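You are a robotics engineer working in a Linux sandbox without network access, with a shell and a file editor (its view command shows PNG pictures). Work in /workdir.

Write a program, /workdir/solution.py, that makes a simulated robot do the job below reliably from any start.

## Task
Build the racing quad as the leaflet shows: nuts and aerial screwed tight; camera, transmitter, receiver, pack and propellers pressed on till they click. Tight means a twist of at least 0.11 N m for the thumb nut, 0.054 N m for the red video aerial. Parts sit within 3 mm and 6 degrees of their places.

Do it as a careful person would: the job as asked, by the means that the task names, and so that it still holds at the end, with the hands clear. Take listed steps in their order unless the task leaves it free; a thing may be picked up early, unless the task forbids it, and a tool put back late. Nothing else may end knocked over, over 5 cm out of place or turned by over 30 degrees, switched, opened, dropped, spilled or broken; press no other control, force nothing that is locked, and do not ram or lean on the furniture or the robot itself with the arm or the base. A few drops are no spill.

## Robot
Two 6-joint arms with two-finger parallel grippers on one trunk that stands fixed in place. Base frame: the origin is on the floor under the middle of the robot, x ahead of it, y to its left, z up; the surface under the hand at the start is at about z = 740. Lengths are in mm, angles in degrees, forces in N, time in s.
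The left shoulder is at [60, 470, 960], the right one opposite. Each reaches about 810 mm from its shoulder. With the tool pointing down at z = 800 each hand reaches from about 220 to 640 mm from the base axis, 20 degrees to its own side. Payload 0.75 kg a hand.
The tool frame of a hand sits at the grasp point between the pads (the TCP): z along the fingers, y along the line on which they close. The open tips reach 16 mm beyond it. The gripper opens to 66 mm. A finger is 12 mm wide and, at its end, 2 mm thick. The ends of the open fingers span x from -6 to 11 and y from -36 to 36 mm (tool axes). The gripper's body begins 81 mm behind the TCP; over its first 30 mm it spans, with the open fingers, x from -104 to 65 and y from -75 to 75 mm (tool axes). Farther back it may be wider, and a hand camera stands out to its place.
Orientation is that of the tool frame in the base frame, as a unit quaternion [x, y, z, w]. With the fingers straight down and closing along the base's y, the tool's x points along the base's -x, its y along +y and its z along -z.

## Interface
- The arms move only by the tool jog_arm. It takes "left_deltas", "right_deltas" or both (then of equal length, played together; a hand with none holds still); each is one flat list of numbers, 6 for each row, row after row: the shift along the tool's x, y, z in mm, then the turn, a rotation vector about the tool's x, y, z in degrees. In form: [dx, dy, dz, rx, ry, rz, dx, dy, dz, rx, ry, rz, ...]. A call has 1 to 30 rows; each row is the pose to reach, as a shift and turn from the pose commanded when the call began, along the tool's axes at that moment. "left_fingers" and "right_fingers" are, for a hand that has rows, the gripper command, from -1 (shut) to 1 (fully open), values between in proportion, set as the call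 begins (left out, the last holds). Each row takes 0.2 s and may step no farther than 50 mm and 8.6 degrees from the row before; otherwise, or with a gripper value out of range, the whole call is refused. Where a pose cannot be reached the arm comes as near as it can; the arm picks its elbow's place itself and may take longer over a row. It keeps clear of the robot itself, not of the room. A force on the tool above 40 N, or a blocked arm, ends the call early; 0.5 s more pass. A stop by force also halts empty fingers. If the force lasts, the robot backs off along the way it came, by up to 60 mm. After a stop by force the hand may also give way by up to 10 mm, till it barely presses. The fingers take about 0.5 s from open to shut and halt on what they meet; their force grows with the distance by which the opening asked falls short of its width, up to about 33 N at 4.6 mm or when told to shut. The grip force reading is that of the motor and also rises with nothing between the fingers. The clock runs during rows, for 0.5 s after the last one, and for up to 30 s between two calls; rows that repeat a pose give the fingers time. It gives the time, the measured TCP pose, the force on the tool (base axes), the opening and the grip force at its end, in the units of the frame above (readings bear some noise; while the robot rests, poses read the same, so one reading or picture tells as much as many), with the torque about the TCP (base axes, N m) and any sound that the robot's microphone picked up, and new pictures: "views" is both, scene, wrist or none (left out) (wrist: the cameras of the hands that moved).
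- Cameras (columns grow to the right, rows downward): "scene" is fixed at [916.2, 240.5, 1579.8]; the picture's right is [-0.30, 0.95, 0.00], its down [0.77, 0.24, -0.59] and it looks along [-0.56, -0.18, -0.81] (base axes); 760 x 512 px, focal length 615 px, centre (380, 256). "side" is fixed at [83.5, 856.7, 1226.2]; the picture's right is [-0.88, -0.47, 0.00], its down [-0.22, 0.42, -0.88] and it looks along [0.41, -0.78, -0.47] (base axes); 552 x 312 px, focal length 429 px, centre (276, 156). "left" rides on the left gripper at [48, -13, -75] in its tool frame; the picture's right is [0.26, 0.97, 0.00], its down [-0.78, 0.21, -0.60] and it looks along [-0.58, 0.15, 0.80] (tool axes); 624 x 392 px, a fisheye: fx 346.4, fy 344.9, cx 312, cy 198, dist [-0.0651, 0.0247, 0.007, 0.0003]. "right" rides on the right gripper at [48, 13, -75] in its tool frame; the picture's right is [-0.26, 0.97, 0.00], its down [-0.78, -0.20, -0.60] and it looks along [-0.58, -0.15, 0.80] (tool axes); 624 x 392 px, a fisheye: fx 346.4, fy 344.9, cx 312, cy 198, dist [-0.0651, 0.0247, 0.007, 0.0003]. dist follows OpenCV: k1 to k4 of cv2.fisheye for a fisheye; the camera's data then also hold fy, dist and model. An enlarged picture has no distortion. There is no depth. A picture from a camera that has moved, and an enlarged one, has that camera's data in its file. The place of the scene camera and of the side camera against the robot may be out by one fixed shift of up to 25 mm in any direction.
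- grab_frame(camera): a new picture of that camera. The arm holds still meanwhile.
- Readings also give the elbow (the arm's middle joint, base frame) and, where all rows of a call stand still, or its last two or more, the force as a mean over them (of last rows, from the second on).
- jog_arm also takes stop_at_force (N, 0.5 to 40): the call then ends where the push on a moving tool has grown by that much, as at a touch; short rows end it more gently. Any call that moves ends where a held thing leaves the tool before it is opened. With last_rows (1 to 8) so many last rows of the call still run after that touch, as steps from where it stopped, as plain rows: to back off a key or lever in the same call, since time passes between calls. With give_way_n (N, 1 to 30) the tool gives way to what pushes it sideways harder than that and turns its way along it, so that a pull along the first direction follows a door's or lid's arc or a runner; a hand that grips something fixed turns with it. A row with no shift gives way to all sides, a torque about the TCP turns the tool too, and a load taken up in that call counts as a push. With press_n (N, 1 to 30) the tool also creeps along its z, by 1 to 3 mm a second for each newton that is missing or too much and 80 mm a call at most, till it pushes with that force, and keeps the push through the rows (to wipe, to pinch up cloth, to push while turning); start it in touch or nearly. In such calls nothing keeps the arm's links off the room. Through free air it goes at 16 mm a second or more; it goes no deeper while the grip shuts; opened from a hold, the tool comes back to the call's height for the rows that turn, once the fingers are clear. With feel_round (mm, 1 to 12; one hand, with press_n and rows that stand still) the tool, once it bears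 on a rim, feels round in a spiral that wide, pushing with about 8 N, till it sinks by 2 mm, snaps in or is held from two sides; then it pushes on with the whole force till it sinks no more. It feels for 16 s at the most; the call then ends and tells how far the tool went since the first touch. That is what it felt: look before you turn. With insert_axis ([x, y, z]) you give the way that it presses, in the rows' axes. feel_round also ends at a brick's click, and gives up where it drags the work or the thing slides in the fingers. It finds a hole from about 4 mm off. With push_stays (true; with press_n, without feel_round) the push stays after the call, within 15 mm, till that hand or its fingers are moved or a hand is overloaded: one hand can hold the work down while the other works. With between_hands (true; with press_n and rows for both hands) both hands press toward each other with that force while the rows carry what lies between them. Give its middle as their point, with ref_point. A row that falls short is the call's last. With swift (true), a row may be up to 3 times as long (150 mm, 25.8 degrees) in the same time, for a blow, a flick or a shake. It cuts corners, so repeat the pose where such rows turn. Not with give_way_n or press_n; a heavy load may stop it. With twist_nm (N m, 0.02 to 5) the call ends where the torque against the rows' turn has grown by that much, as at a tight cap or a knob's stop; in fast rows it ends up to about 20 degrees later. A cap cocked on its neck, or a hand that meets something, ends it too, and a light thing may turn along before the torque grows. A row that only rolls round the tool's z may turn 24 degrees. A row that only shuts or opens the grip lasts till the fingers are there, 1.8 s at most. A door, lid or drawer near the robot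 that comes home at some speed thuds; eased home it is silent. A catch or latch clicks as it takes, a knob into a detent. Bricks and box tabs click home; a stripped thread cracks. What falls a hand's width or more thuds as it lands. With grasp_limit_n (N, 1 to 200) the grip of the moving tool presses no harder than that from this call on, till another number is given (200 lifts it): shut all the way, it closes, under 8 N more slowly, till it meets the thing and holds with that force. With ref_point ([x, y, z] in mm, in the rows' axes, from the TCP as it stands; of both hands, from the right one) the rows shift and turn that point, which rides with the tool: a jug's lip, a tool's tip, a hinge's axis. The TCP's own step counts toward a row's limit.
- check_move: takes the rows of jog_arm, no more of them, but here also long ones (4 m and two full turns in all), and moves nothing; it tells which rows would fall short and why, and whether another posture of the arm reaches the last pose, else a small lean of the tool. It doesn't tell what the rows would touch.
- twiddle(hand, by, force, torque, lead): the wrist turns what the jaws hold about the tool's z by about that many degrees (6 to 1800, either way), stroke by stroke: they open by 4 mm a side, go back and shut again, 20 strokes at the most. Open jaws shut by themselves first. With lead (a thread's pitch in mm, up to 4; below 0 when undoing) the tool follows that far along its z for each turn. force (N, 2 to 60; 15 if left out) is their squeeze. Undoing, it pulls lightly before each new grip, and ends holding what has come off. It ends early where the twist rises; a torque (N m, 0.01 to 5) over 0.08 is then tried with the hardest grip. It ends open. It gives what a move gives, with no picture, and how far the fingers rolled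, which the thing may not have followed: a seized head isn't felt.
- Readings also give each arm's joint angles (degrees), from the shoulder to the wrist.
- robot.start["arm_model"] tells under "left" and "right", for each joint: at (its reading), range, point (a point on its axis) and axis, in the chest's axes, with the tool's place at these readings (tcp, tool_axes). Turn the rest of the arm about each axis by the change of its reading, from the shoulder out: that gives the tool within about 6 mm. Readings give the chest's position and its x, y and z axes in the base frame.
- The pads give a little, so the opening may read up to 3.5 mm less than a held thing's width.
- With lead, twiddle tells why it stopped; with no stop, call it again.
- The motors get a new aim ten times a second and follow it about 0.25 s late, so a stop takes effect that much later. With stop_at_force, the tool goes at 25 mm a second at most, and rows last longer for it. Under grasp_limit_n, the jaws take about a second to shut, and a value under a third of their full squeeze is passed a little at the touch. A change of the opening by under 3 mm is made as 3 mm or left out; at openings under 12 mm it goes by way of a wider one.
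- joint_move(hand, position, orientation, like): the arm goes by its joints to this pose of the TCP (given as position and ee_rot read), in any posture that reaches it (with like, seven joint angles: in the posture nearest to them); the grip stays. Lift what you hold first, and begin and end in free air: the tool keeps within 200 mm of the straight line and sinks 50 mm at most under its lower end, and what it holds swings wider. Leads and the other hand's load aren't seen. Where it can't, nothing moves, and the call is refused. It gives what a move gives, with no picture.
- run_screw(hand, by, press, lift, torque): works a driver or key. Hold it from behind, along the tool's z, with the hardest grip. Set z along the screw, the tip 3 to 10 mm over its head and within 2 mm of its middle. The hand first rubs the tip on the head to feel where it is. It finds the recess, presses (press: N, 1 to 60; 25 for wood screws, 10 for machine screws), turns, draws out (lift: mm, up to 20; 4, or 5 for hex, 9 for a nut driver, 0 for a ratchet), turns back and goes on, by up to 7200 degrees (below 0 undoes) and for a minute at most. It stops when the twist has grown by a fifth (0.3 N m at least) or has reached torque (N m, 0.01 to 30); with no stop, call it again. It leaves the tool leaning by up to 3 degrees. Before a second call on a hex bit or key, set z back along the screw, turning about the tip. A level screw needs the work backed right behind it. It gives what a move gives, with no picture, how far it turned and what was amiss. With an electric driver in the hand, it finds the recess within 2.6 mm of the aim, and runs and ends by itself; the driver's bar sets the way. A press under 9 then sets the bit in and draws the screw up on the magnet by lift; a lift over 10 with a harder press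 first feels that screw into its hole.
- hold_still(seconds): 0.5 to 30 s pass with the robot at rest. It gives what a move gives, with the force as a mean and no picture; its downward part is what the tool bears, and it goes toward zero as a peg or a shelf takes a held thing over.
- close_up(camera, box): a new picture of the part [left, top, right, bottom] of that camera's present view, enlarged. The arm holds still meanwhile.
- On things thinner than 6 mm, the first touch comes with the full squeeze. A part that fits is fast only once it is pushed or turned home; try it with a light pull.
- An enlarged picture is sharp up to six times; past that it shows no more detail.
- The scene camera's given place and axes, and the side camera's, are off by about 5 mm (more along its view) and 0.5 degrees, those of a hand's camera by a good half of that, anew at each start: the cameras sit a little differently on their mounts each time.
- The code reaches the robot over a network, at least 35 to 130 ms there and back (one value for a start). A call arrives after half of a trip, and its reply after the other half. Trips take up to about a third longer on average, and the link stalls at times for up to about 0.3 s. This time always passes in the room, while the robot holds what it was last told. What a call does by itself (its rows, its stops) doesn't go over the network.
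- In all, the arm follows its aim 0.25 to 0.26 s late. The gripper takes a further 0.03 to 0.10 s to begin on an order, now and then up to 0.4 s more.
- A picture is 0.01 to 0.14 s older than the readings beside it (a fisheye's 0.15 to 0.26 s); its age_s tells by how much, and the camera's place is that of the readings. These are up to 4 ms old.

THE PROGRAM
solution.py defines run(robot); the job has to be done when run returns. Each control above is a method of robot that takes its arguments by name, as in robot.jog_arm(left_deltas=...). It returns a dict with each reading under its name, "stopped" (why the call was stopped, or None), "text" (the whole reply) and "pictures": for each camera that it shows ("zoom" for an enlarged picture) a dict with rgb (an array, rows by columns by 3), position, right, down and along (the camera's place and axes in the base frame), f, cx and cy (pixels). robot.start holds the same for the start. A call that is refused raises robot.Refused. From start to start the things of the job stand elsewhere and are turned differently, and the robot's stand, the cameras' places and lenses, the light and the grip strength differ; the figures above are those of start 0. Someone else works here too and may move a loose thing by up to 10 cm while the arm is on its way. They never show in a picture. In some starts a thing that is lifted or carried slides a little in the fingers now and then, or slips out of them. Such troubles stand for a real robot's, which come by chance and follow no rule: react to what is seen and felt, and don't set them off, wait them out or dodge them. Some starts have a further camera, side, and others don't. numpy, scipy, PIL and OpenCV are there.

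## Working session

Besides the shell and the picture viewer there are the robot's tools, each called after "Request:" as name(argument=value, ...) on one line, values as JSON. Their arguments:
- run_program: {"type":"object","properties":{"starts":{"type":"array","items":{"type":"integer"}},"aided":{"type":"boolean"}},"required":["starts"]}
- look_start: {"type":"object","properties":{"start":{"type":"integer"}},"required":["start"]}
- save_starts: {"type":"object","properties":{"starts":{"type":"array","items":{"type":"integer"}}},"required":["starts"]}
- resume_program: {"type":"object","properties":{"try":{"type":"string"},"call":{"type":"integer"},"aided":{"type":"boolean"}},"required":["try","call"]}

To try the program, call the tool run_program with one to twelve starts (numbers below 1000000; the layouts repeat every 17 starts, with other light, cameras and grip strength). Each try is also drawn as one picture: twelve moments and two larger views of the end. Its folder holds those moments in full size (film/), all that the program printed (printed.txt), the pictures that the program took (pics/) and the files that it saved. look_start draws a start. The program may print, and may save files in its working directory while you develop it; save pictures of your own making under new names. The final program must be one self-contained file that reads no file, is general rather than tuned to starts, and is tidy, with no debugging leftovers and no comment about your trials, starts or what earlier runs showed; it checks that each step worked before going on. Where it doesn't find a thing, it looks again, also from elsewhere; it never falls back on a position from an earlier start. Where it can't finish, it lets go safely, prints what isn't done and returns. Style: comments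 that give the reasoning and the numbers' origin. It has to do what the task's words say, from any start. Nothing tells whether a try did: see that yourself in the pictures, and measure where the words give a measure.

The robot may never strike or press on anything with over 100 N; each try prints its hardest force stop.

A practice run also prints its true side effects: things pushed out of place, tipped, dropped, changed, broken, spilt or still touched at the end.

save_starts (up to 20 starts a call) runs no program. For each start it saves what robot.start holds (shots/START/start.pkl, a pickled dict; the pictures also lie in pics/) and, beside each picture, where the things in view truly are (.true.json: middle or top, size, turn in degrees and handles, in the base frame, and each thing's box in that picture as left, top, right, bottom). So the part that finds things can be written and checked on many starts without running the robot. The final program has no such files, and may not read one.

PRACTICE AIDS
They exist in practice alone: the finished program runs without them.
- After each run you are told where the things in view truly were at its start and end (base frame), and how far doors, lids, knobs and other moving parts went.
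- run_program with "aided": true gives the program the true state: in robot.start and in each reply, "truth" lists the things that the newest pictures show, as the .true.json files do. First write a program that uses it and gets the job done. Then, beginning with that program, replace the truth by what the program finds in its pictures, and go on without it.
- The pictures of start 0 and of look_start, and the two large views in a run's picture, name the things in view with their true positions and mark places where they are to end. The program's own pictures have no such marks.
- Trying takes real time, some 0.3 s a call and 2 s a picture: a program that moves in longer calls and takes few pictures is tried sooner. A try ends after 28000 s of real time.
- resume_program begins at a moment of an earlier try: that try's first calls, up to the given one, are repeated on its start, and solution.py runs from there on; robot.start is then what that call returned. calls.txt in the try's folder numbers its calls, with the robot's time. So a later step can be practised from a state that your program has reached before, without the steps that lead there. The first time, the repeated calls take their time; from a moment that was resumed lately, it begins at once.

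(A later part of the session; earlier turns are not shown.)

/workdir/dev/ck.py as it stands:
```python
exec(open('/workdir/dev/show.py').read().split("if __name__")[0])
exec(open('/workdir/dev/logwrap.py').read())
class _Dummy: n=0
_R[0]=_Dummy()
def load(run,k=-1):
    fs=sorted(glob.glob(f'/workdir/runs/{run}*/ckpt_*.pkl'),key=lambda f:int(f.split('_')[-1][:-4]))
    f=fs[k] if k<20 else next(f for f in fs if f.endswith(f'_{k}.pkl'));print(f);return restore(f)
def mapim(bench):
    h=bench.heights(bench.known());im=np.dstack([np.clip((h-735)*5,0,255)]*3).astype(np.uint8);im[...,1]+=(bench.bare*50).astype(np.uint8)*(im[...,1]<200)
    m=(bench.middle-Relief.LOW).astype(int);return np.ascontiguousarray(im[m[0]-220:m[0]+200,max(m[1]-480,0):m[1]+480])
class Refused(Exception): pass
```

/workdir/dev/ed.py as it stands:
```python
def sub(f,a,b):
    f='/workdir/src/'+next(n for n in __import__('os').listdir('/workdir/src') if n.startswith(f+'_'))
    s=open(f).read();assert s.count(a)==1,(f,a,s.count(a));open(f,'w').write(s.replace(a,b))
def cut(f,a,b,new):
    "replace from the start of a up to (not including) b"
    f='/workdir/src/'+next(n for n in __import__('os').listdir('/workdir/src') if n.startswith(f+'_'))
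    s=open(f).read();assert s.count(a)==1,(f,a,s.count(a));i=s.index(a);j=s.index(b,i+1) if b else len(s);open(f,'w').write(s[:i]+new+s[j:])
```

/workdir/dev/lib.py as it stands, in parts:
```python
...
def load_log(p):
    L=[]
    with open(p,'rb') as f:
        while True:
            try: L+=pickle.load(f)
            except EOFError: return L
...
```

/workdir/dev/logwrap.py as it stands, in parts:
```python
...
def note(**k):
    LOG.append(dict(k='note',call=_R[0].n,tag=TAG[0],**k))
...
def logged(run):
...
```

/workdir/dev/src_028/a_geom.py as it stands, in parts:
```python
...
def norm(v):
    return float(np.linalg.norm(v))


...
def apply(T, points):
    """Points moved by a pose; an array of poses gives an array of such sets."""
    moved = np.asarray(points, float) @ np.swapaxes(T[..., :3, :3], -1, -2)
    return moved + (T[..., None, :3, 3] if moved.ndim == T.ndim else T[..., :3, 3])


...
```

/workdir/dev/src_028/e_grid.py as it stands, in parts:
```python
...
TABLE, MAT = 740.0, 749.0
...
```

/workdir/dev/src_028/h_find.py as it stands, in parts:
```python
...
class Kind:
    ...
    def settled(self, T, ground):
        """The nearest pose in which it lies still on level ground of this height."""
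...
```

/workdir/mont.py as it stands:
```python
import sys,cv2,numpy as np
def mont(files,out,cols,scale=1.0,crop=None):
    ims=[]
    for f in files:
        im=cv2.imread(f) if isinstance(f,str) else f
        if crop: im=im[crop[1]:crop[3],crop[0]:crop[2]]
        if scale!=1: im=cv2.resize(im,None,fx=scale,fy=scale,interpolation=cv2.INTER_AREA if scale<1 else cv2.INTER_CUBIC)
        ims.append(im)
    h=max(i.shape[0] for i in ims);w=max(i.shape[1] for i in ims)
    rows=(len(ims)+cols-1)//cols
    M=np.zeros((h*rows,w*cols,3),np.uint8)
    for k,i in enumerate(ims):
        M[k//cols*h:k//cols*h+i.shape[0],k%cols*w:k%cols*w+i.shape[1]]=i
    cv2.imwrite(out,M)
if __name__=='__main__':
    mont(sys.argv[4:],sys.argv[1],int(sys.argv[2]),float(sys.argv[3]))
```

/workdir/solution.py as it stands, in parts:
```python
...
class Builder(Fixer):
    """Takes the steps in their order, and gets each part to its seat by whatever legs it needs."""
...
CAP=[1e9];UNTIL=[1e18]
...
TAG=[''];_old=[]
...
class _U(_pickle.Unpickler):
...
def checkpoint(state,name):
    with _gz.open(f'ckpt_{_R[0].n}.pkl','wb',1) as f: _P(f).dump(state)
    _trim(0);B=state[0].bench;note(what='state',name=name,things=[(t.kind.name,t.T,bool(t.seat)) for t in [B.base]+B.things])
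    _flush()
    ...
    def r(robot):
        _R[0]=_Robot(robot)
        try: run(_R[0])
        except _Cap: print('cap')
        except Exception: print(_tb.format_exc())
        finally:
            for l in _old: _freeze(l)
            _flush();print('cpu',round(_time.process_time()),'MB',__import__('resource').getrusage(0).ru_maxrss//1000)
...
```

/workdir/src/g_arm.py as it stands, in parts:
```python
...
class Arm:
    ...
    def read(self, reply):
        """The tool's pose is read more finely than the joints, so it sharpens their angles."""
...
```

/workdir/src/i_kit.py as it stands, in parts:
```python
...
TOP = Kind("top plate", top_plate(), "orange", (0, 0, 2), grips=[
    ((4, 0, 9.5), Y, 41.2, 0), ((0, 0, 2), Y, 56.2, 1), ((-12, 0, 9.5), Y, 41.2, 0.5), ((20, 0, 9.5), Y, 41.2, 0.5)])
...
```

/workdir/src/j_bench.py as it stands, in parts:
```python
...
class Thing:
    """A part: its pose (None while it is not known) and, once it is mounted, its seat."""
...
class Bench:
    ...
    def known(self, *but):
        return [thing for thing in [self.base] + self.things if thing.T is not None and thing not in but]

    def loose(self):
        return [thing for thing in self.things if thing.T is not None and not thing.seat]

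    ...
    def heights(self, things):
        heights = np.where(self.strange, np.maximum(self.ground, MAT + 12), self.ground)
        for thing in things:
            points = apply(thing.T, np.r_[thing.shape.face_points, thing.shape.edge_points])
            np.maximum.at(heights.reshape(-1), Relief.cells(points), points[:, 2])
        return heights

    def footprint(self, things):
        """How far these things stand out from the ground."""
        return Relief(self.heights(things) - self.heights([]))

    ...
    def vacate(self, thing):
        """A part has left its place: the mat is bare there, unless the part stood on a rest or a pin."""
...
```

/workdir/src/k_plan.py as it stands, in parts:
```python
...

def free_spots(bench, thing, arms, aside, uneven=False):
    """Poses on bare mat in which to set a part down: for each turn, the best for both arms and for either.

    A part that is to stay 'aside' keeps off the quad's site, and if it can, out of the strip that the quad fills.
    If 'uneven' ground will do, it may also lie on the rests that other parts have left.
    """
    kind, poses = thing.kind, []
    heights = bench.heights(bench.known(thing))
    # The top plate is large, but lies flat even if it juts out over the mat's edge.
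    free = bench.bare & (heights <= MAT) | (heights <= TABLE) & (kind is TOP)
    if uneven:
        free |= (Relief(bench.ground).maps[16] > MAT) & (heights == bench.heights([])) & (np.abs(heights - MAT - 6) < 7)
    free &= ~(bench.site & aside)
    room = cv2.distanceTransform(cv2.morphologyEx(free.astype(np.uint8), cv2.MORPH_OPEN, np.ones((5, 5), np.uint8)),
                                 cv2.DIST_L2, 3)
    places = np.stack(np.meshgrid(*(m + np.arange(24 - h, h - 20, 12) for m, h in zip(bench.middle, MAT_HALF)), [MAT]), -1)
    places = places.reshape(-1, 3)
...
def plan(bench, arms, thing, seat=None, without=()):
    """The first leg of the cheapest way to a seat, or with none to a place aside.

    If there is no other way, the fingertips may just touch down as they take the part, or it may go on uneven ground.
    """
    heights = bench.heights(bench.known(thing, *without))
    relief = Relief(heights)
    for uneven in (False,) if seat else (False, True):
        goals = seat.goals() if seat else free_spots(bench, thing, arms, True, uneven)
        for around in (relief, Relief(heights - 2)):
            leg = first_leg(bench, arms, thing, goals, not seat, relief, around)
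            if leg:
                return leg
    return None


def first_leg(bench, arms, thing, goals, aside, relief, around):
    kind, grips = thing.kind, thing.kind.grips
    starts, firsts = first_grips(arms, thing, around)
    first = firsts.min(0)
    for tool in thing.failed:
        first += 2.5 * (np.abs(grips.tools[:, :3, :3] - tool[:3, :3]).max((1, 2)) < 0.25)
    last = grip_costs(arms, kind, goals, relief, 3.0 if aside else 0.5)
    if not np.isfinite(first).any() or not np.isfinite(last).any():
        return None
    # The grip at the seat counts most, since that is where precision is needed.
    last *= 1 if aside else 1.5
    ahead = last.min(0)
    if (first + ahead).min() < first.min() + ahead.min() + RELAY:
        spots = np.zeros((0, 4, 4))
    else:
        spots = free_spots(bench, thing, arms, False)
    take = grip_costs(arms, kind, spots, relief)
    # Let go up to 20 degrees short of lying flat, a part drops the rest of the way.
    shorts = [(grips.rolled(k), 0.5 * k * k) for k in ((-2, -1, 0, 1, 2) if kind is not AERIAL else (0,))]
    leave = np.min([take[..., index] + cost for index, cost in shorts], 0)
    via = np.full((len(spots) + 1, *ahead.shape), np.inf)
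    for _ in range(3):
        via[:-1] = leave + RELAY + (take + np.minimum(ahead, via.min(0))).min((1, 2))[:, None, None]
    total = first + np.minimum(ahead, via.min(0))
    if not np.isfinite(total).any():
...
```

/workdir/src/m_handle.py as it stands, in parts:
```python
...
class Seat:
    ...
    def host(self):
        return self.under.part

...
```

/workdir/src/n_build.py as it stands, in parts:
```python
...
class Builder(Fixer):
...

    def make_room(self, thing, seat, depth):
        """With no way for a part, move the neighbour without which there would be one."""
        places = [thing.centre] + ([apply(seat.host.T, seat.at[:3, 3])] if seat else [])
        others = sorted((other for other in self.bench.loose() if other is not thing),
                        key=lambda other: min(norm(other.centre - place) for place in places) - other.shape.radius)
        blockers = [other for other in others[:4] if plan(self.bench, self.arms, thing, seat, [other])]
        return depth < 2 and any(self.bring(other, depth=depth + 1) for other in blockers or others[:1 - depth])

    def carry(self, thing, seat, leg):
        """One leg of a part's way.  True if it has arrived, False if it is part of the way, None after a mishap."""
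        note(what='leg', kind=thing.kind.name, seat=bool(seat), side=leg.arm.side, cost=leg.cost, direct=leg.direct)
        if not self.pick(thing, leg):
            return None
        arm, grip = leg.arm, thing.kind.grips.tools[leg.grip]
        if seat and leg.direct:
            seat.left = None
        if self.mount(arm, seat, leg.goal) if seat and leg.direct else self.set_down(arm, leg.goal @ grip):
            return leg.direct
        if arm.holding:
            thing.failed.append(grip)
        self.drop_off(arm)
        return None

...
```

View /workdir/runs/029_start57/film.png

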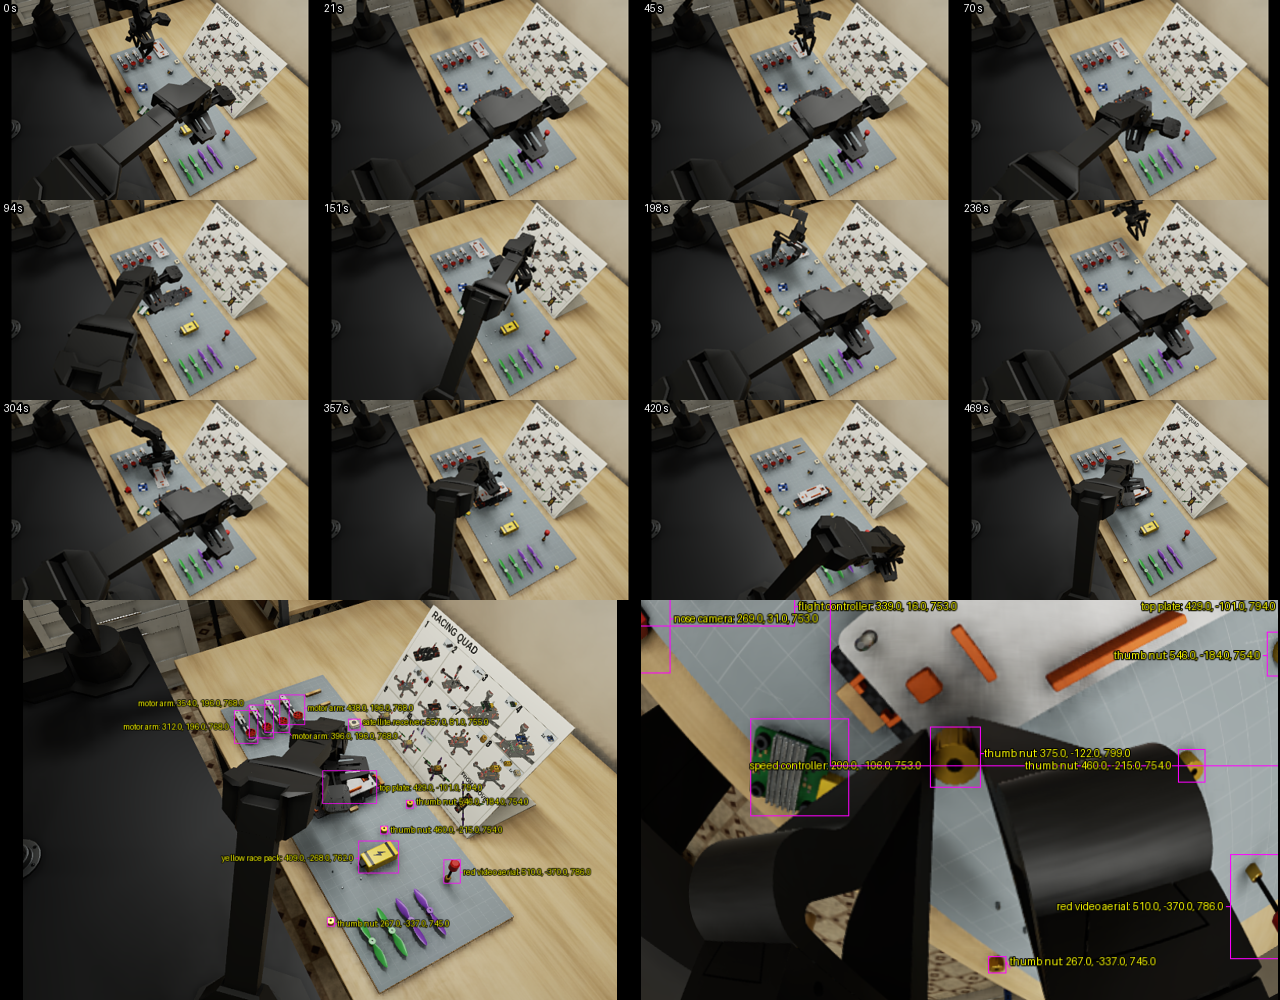

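```bash
cd /workdir && cat > /tmp/w.py <<'E'
exec(open('/workdir/dev/lib.py').read())
t0=None;ALL=[]
for d in sorted(glob.glob('/workdir/runs/028_start*')):
    L=load_log(d+'/log.pkl');calls={l['n']:l for l in L if l['k']=='call'}
    ts={n:l['r'].get('time_s') for n,l in calls.items()};t=0
    for n in sorted(ts): t=ts[n] or t;ts[n]=t
    ck=sorted((int(f.split('_')[-1][:-4]),os.path.getmtime(f)) for f in glob.glob(d+'/ckpt_*'))
    t0=t0 or ck[0][1]-400
    print(d[-2:],'L',int(d[-2:])%17,'calls',max(calls),'robot',round(t),' '.join(f'{(w-t0)/60:.0f}:{ts[n]:.0f}' for n,w in [ck[i] for i in (0,5,10,11,12,13,14,16,17,21) if i<len(ck)]))
    ALL.append(np.array([[0,0]]+[[w-t0,ts[n]] for n,w in ck]))
for m in range(0,380,30):
    print(m,sum(a[-1,0]>m*60+900 for a in ALL),round(sum(np.interp(m*60+1800,*a.T)-np.interp(m*60,*a.T) for a in ALL)/1800,2),end=' | ')
E
python3 /tmp/w.py; ls /tmp/lock* 2>&1; ps aux --sort=-%cpu | head -4 | cut -c1-150
```

```text
34 L 0 calls 1563 robot 3833 7:95 48:707 81:1139 119:1438 159:1824 214:2316 257:2763 271:3017 304:3448 323:3826
35 L 1 calls 1917 robot 4543 15:229 50:774 109:1550 146:1886 182:2210 231:2630 288:3390 299:3578 331:4049 350:4538
37 L 3 calls 1632 robot 4093 6:95 51:810 98:1438 137:1778 172:2104 227:2587 248:3084 263:3301 301:3772 318:4088
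38 L 4 calls 1511 robot 3804 7:96 38:595 84:1209 124:1530 162:1893 219:2361 265:2865 276:3023 306:3436 324:3799
40 L 6 calls 1407 robot 3439 17:230 47:723 91:1375 126:1680 159:1996 196:2339 228:2660 243:2864 268:3187 282:3431
41 L 7 calls 1632 robot 3954 13:220 46:730 98:1491 133:1811 169:2188 206:2517 254:3024 262:3142 289:3522 312:3950
42 L 8 calls 1706 robot 4134 9:94 41:612 71:999 112:1315 159:1741 232:2333 286:3055 298:3292 331:3717 347:4126
43 L 9 calls 1058 robot 2551 9:95 47:685 102:1492 154:1976 160:2061 164:2116 176:2275
45 L 11 calls 1670 robot 4166 11:232 47:776 87:1301 127:1644 164:1975 213:2448 264:2927 275:3089 310:3526 344:4162
48 L 14 calls 1666 robot 4018 16:240 51:768 97:1405 136:1711 172:2040 206:2349 240:2660 253:2870 278:3182 335:4009
49 L 15 calls 2218 robot 5460 6:96 42:666 125:1580 287:3611 320:4095 340:4612 363:5424
0 11 3.04 | 30 11 2.39 | 60 11 2.45 | 90 11 1.74 | 120 11 1.73 | 150 11 1.81 | 180 10 1.65 | 210 10 1.81 | 240 10 2.2 | 270 9 2.19 | 300 8 2.06 | 330 3 1.26 | 360 0 0.06 | /tmp/lock0
/tmp/lock1
/tmp/lock2
USER       PID %CPU %MEM    VSZ   RSS TTY      STAT START   TIME COMMAND
root     17412  0.9  0.0      0     0 ?        I    14:36   2:24 [kdamond.0]
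root         1  0.5  0.3  67212 15020 ?        S<Ll 00:14   6:08 /process_api --firecracker-init --addr 0.0.0.0:2024 --max-ws-buffer-size 32768 --bloc
```

```bash
cd /workdir && stat -c '%n %U %w' /tmp/lock*; stat -c '%n %U %w %y' runs/028_start34/ckpt_46.pkl runs/029_start57/ckpt_96.pkl runs/029_start57 runs/029_start57/film.png runs/028_start49/film.png $(ls -t runs/028_start49/ckpt*|head -1) 2>&1; whoami; python3 - <<'E'
exec(open('/workdir/dev/ed.py').read())
cut('n','    def make_room','    def carry','''    def make_room(self, thing, seat, depth):
        """With no way for a part, move one of the fewest loose parts without which there would be one."""
        places = [thing.centre] + ([apply(seat.host.T, seat.at[:3, 3])] if seat else [])
        blockers = sorted((other for other in self.bench.loose() if other is not thing),
                          key=lambda other: min(norm(other.centre - place) for place in places) - other.shape.radius)
        if plan(self.bench, self.arms, thing, seat, blockers):
            for other in blockers[::-1]:
                if plan(self.bench, self.arms, thing, seat, [one for one in blockers if one is not other]):
                    blockers.remove(other)
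        else:
            blockers = blockers[:1 - depth]
        return depth < 2 and any(self.bring(other, depth=depth + 1) for other in blockers)

''')
sub('k','def free_spots(bench, thing, arms, aside, uneven=False):','def free_spots(bench, thing, arms, aside, uneven=False, without=()):')
sub('k','''    heights = bench.heights(bench.known(thing))
    # The top''','''    heights = bench.heights(bench.known(thing, *without))
    # The top''')
sub('k','leg = first_leg(bench, arms, thing, goals, not seat, relief, around)','leg = first_leg(bench, arms, thing, goals, not seat, relief, around, without)')
sub('k','def first_leg(bench, arms, thing, goals, aside, relief, around):','def first_leg(bench, arms, thing, goals, aside, relief, around, without):')
sub('k','''        spots = free_spots(bench, thing, arms, False)
    take''','''        spots = free_spots(bench, thing, arms, False, False, without)
    take''')
E
cat > /tmp/m.py <<'E'
exec(open('/workdir/dev/ck.py').read())
b,seats=load('029_start66',0);B=b.bench
quad=[Thing(s.kind,s.place) for s in seats[:4]];B.site=B.footprint(quad).maps[16]>0;B.bare&=~B.site
top=next(t for t in B.things if t.kind is TOP)
def bring(o,depth=0):
    l=plan(B,b.arms,o);print('move',o.kind.name,o.T[:3,3].round(),l and l.goal[:3,3].round())
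    if l: B.vacate(o);o.T=o.kind.settled(l.goal,MAT)
    return bool(l)
b.bring=bring
for _ in range(3):
    l=plan(B,b.arms,top,seats[8]);print(l and (l.cost,l.goal[:3,3]))
    if l: break
    t=time.time();b.make_room(top,seats[8],0);print(round(time.time()-t))
E
timeout 60 python3 /tmp/m.py
```

```text
/tmp/lock0 agent 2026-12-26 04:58:26.943813454 +0000
/tmp/lock1 agent 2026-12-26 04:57:29.359811025 +0000
/tmp/lock2 agent 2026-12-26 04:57:30.871811089 +0000
runs/028_start34/ckpt_46.pkl agent 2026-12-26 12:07:58.632900460 +0000 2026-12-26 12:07:58.676900462 +0000
runs/029_start57/ckpt_96.pkl agent 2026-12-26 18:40:03.473892699 +0000 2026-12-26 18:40:03.493892700 +0000
runs/029_start57 agent 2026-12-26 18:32:47.405874306 +0000 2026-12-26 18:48:14.721913419 +0000
runs/029_start57/film.png agent 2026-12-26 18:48:14.697913418 +0000 1970-01-01 00:00:00.000000000 +0000
runs/028_start49/film.png agent 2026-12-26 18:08:38.153813179 +0000 1970-01-01 00:00:00.000000000 +0000
runs/028_start49/ckpt_2217.pkl agent 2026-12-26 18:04:35.097802928 +0000 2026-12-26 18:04:35.137802929 +0000
agent
/workdir/runs/029_start66/ckpt_46.pkl
None
move speed controller [416. 112. 749.] [448. 114. 749.]
17
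None
move speed controller [448. 114. 749.] [448. 114. 749.]
17
None
move speed controller [448. 114. 749.] [448. 114. 749.]
17
```

```bash
cd /workdir && for d in runs/028_start* runs/029_start* runs/027_start*; do echo $d $(stat -c '%y' $d/log.pkl | cut -c12-19) $(stat -c '%w' $d/film.png $d/calls.txt $d/printed.txt| cut -c12-19) $(ls $d/pics | wc -l) $(stat -c '%w' $d/pics/$(ls $d/pics | head -1) $d/pics/$(ls $d/pics | tail -1) $d/film/$(ls $d/film | head -1) | cut -c12-19); done; for d in runs/02[0-6]_start*; do stat -c '%w' $d | cut -c12-16; done | uniq | tr '\n' ' '; df -h /workdir | tail -1; du -sh runs/028_start34
python3 - <<'E'
exec(open('/workdir/dev/ed.py').read())
cut('n','        if plan(self.bench, self.arms, thing, seat, blockers):','        else:\n            blockers = blockers[:1','''        leg = plan(self.bench, self.arms, thing, seat, blockers)
        if leg:
            for other in blockers[::-1]:
                fewer = [one for one in blockers if one is not other]
                way = plan(self.bench, self.arms, thing, seat, fewer)
                if way:
                    leg, blockers = way, fewer
            self.bench.site |= self.bench.footprint([*blockers, Thing(thing.kind, leg.goal)]).maps[16] > 0
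''')
E
timeout 60 python3 /tmp/m.py
```

```text
runs/028_start34 17:24:03 17:27:26 17:27:26 11:58:57 652 11:58:57 15:23:49 17:27:26
runs/028_start35 17:51:34 17:54:31 17:54:31 12:00:23 834 12:00:23 15:07:49 17:54:31
runs/028_start37 17:19:39 17:23:22 17:23:22 11:58:59 756 11:58:59 14:58:34 17:23:22
runs/028_start38 17:25:20 17:28:36 17:28:36 12:01:04 592 12:01:05 15:41:20 17:28:36
runs/028_start40 16:43:20 16:46:36 16:46:36 12:03:27 648 12:03:27 15:10:50 16:46:36
runs/028_start41 17:13:03 17:16:53 17:16:53 12:00:37 720 12:00:37 14:54:02 17:16:53
runs/028_start42 17:48:18 17:51:00 17:51:00 12:03:12 674 12:03:12 15:48:02 17:51:00
runs/028_start43 15:11:01 15:14:34 15:14:34 12:01:21 600 12:01:21 14:55:14 15:14:34
runs/028_start45 17:45:47 17:48:25 17:48:25 11:58:57 698 11:58:57 15:25:27 17:48:25
runs/028_start48 17:36:15 17:39:25 17:39:25 12:02:47 702 12:02:47 15:28:26 17:39:25
runs/028_start49 18:05:12 18:08:38 18:08:38 11:58:49 1310 11:58:49 15:22:31 18:08:38
runs/029_start54 18:47:03 18:48:27 18:48:27 18:32:47 102 18:32:47 18:42:08 18:48:27
runs/029_start57 18:46:56 18:48:14 18:48:14 18:32:47 150 18:32:47 18:46:24 18:48:14
runs/029_start66 18:42:55 18:43:16 18:43:16 18:32:47 110 18:32:47 18:42:41 18:43:16
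runs/027_start12 11:52:26 11:53:32 11:53:32 11:26:26 34 11:26:34 11:47:31 11:53:32
05:59 06:00 05:59 06:00 05:59 08:56 08:57 08:56 08:57 08:56 09:00 08:59 09:00 08:59 09:00 08:59 09:00 08:59 09:00 10:31 10:57 11:05 11:15 /dev/vda        252G  7.8G   74G  10% /
205M	runs/028_start34
/workdir/runs/029_start66/ckpt_46.pkl
None
move speed controller [416. 112. 749.] [436. 222. 749.]
15
(np.float64(6.050848634144968), array([414.08, 101.87, 749.  ]))
```

```bash
cd /workdir && for d in runs/01[5-9]_start*; do echo ${d:5:3} $(stat -c '%w' $d | cut -c12-16); done | sort | uniq -c | tr '\n' ' '; grep -n "note(" src/*.py | cut -c1-60 | wc -l
cat > build.py <<'E'
"""build.py [experiment file]: solution.py = src/*.py (+ the experiment, with logging)"""
import ast,glob,sys
s=''.join(open(f).read() for f in sorted(glob.glob('/workdir/src/*.py')))
if len(sys.argv)>1: s+='\n'+open('/workdir/dev/logwrap.py').read()+'\n'+open(sys.argv[1]).read()+'\n'+'run=logged(run)\n'
else:
    gone={k for n in ast.walk(ast.parse(s)) if isinstance(n,ast.Expr) and isinstance(n.value,ast.Call) and getattr(n.value.func,'id','')=='note' for k in range(n.lineno-1,n.end_lineno)}
    s=''.join(l for k,l in enumerate(s.splitlines(True)) if k not in gone).rstrip()+'\n'
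compile(s,'solution.py','exec');open('/workdir/solution.py','w').write(s)
E
python3 build.py && python3 dev/lint.py; grep -c "note(" solution.py; cp solution.py dev/final_clean.py; cat dev/lint.py | head -20
```

```text
      8 015 01:54       1 016 03:29       4 017 03:38       1 018 04:20       4 019 04:56 17
undefined: []
0
import ast,builtins,sys
t=ast.parse(open('/workdir/solution.py').read());d=set(dir(builtins))
for n in ast.walk(t):
    if isinstance(n,ast.Name) and not isinstance(n.ctx,ast.Load): d.add(n.id)
    elif isinstance(n,(ast.FunctionDef,ast.ClassDef)): d.add(n.name)
    elif isinstance(n,ast.arg): d.add(n.arg)
    elif isinstance(n,ast.alias): d.add((n.asname or n.name).split('.')[0])
    elif isinstance(n,ast.ExceptHandler) and n.name: d.add(n.name)
u={n.id for n in ast.walk(t) if isinstance(n,ast.Name) and isinstance(n.ctx,ast.Load)}
print('undefined:',sorted(u-d))
```

```bash
cd /workdir && rm -rf /tmp/prog && mkdir -p /tmp/prog && chmod 777 /tmp/prog && cat > exp/e30.py <<'E'
import calendar as _cal,select as _sel,glob as _gl,uuid as _uu
CAP[0]=2600;_ME='/tmp/prog/'+_uu.uuid4().hex[:8];_T0=_time.time()
_END=_cal.timegm((2026,12,26,23,32,0));UNTIL[0]=_END-8*60
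_F=[.04,.07,.095,.12,.145,.17,.195,.23,.265,.30,.40,.50,.63,.76,.78,.80,.90,.925,.95,.975,1.0]
def _tell(f,live=1):
    with open(_ME+'.t','w') as o: o.write(f'{f} {live}')
    _os.replace(_ME+'.t',_ME+'.p');_tell.f=f
def _gate(f):
    "share the simulator: the hindmost tries wait if not all can end before the deadline"
    _tell(f);waited=0
    if f>=.9: UNTIL[0]=_END
    while _time.time()<UNTIL[0]:
        rows=[(*map(float,open(p).read().split()),p) for p in _gl.glob('/tmp/prog/*.p')];now=_time.time()
        live=sorted((r for r in rows if r[1]),reverse=True);k=[r[2] for r in live].index(_ME+'.p')
        cap=(sum(r[0] for r in rows)+.025*len(live))/(now-_T0)*(_END-now);need=sum(.975-r[0] for r in live[:k+1])
        if now-_T0<25*60 or k<7 or need<=cap+(0 if k==9 else .35): break
        _sel.select([],[],[],60);waited+=1
    if waited: print('waited',waited,end='|')
_fill,_clear=Builder.fill,Builder.clear_site
def _f2(b,s):
    i=b.to_do.index(s);TAG[0]=s.name
    try: _gate(_F[i])
    except Exception as e: print('gate',repr(e))
    ok=_fill(b,s);print(f'#{i}'+('' if ok else ' FAILED')+('' if s.done else ' UNDONE'),_R[0].n,end='|');checkpoint((b,b.to_do),s.name);return ok
def _c2(b):
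    checkpoint((b,b.to_do),'begin');TAG[0]='clear';_clear(b);checkpoint((b,b.to_do),'clear');print('clear',_R[0].n,end='|')
Builder.fill,Builder.clear_site=_f2,_c2
_run=run
def run(robot):
    TAG[0]='begin';_tell(0)
    try: _run(robot)
    finally: _tell(_tell.f,0)
E
python3 build.py exp/e30.py && python3 dev/lint.py && python3 - <<'E'
import runpy,time,os
g=runpy.run_path('/workdir/solution.py');G=g['_gate'].__globals__
g['_gate'](.3);print(os.listdir('/tmp/prog'),(g['_END']-time.time())/60)
E
rm -f /tmp/prog/*; mkdir -p dev/src_030 && cp src/* dev/src_030/; (nice python3 dev/t_dry.py 12 > /tmp/dry12.txt 2>&1 &)
```

```text
undefined: []
['eac14b4f.p'] 279.00667774677277
```

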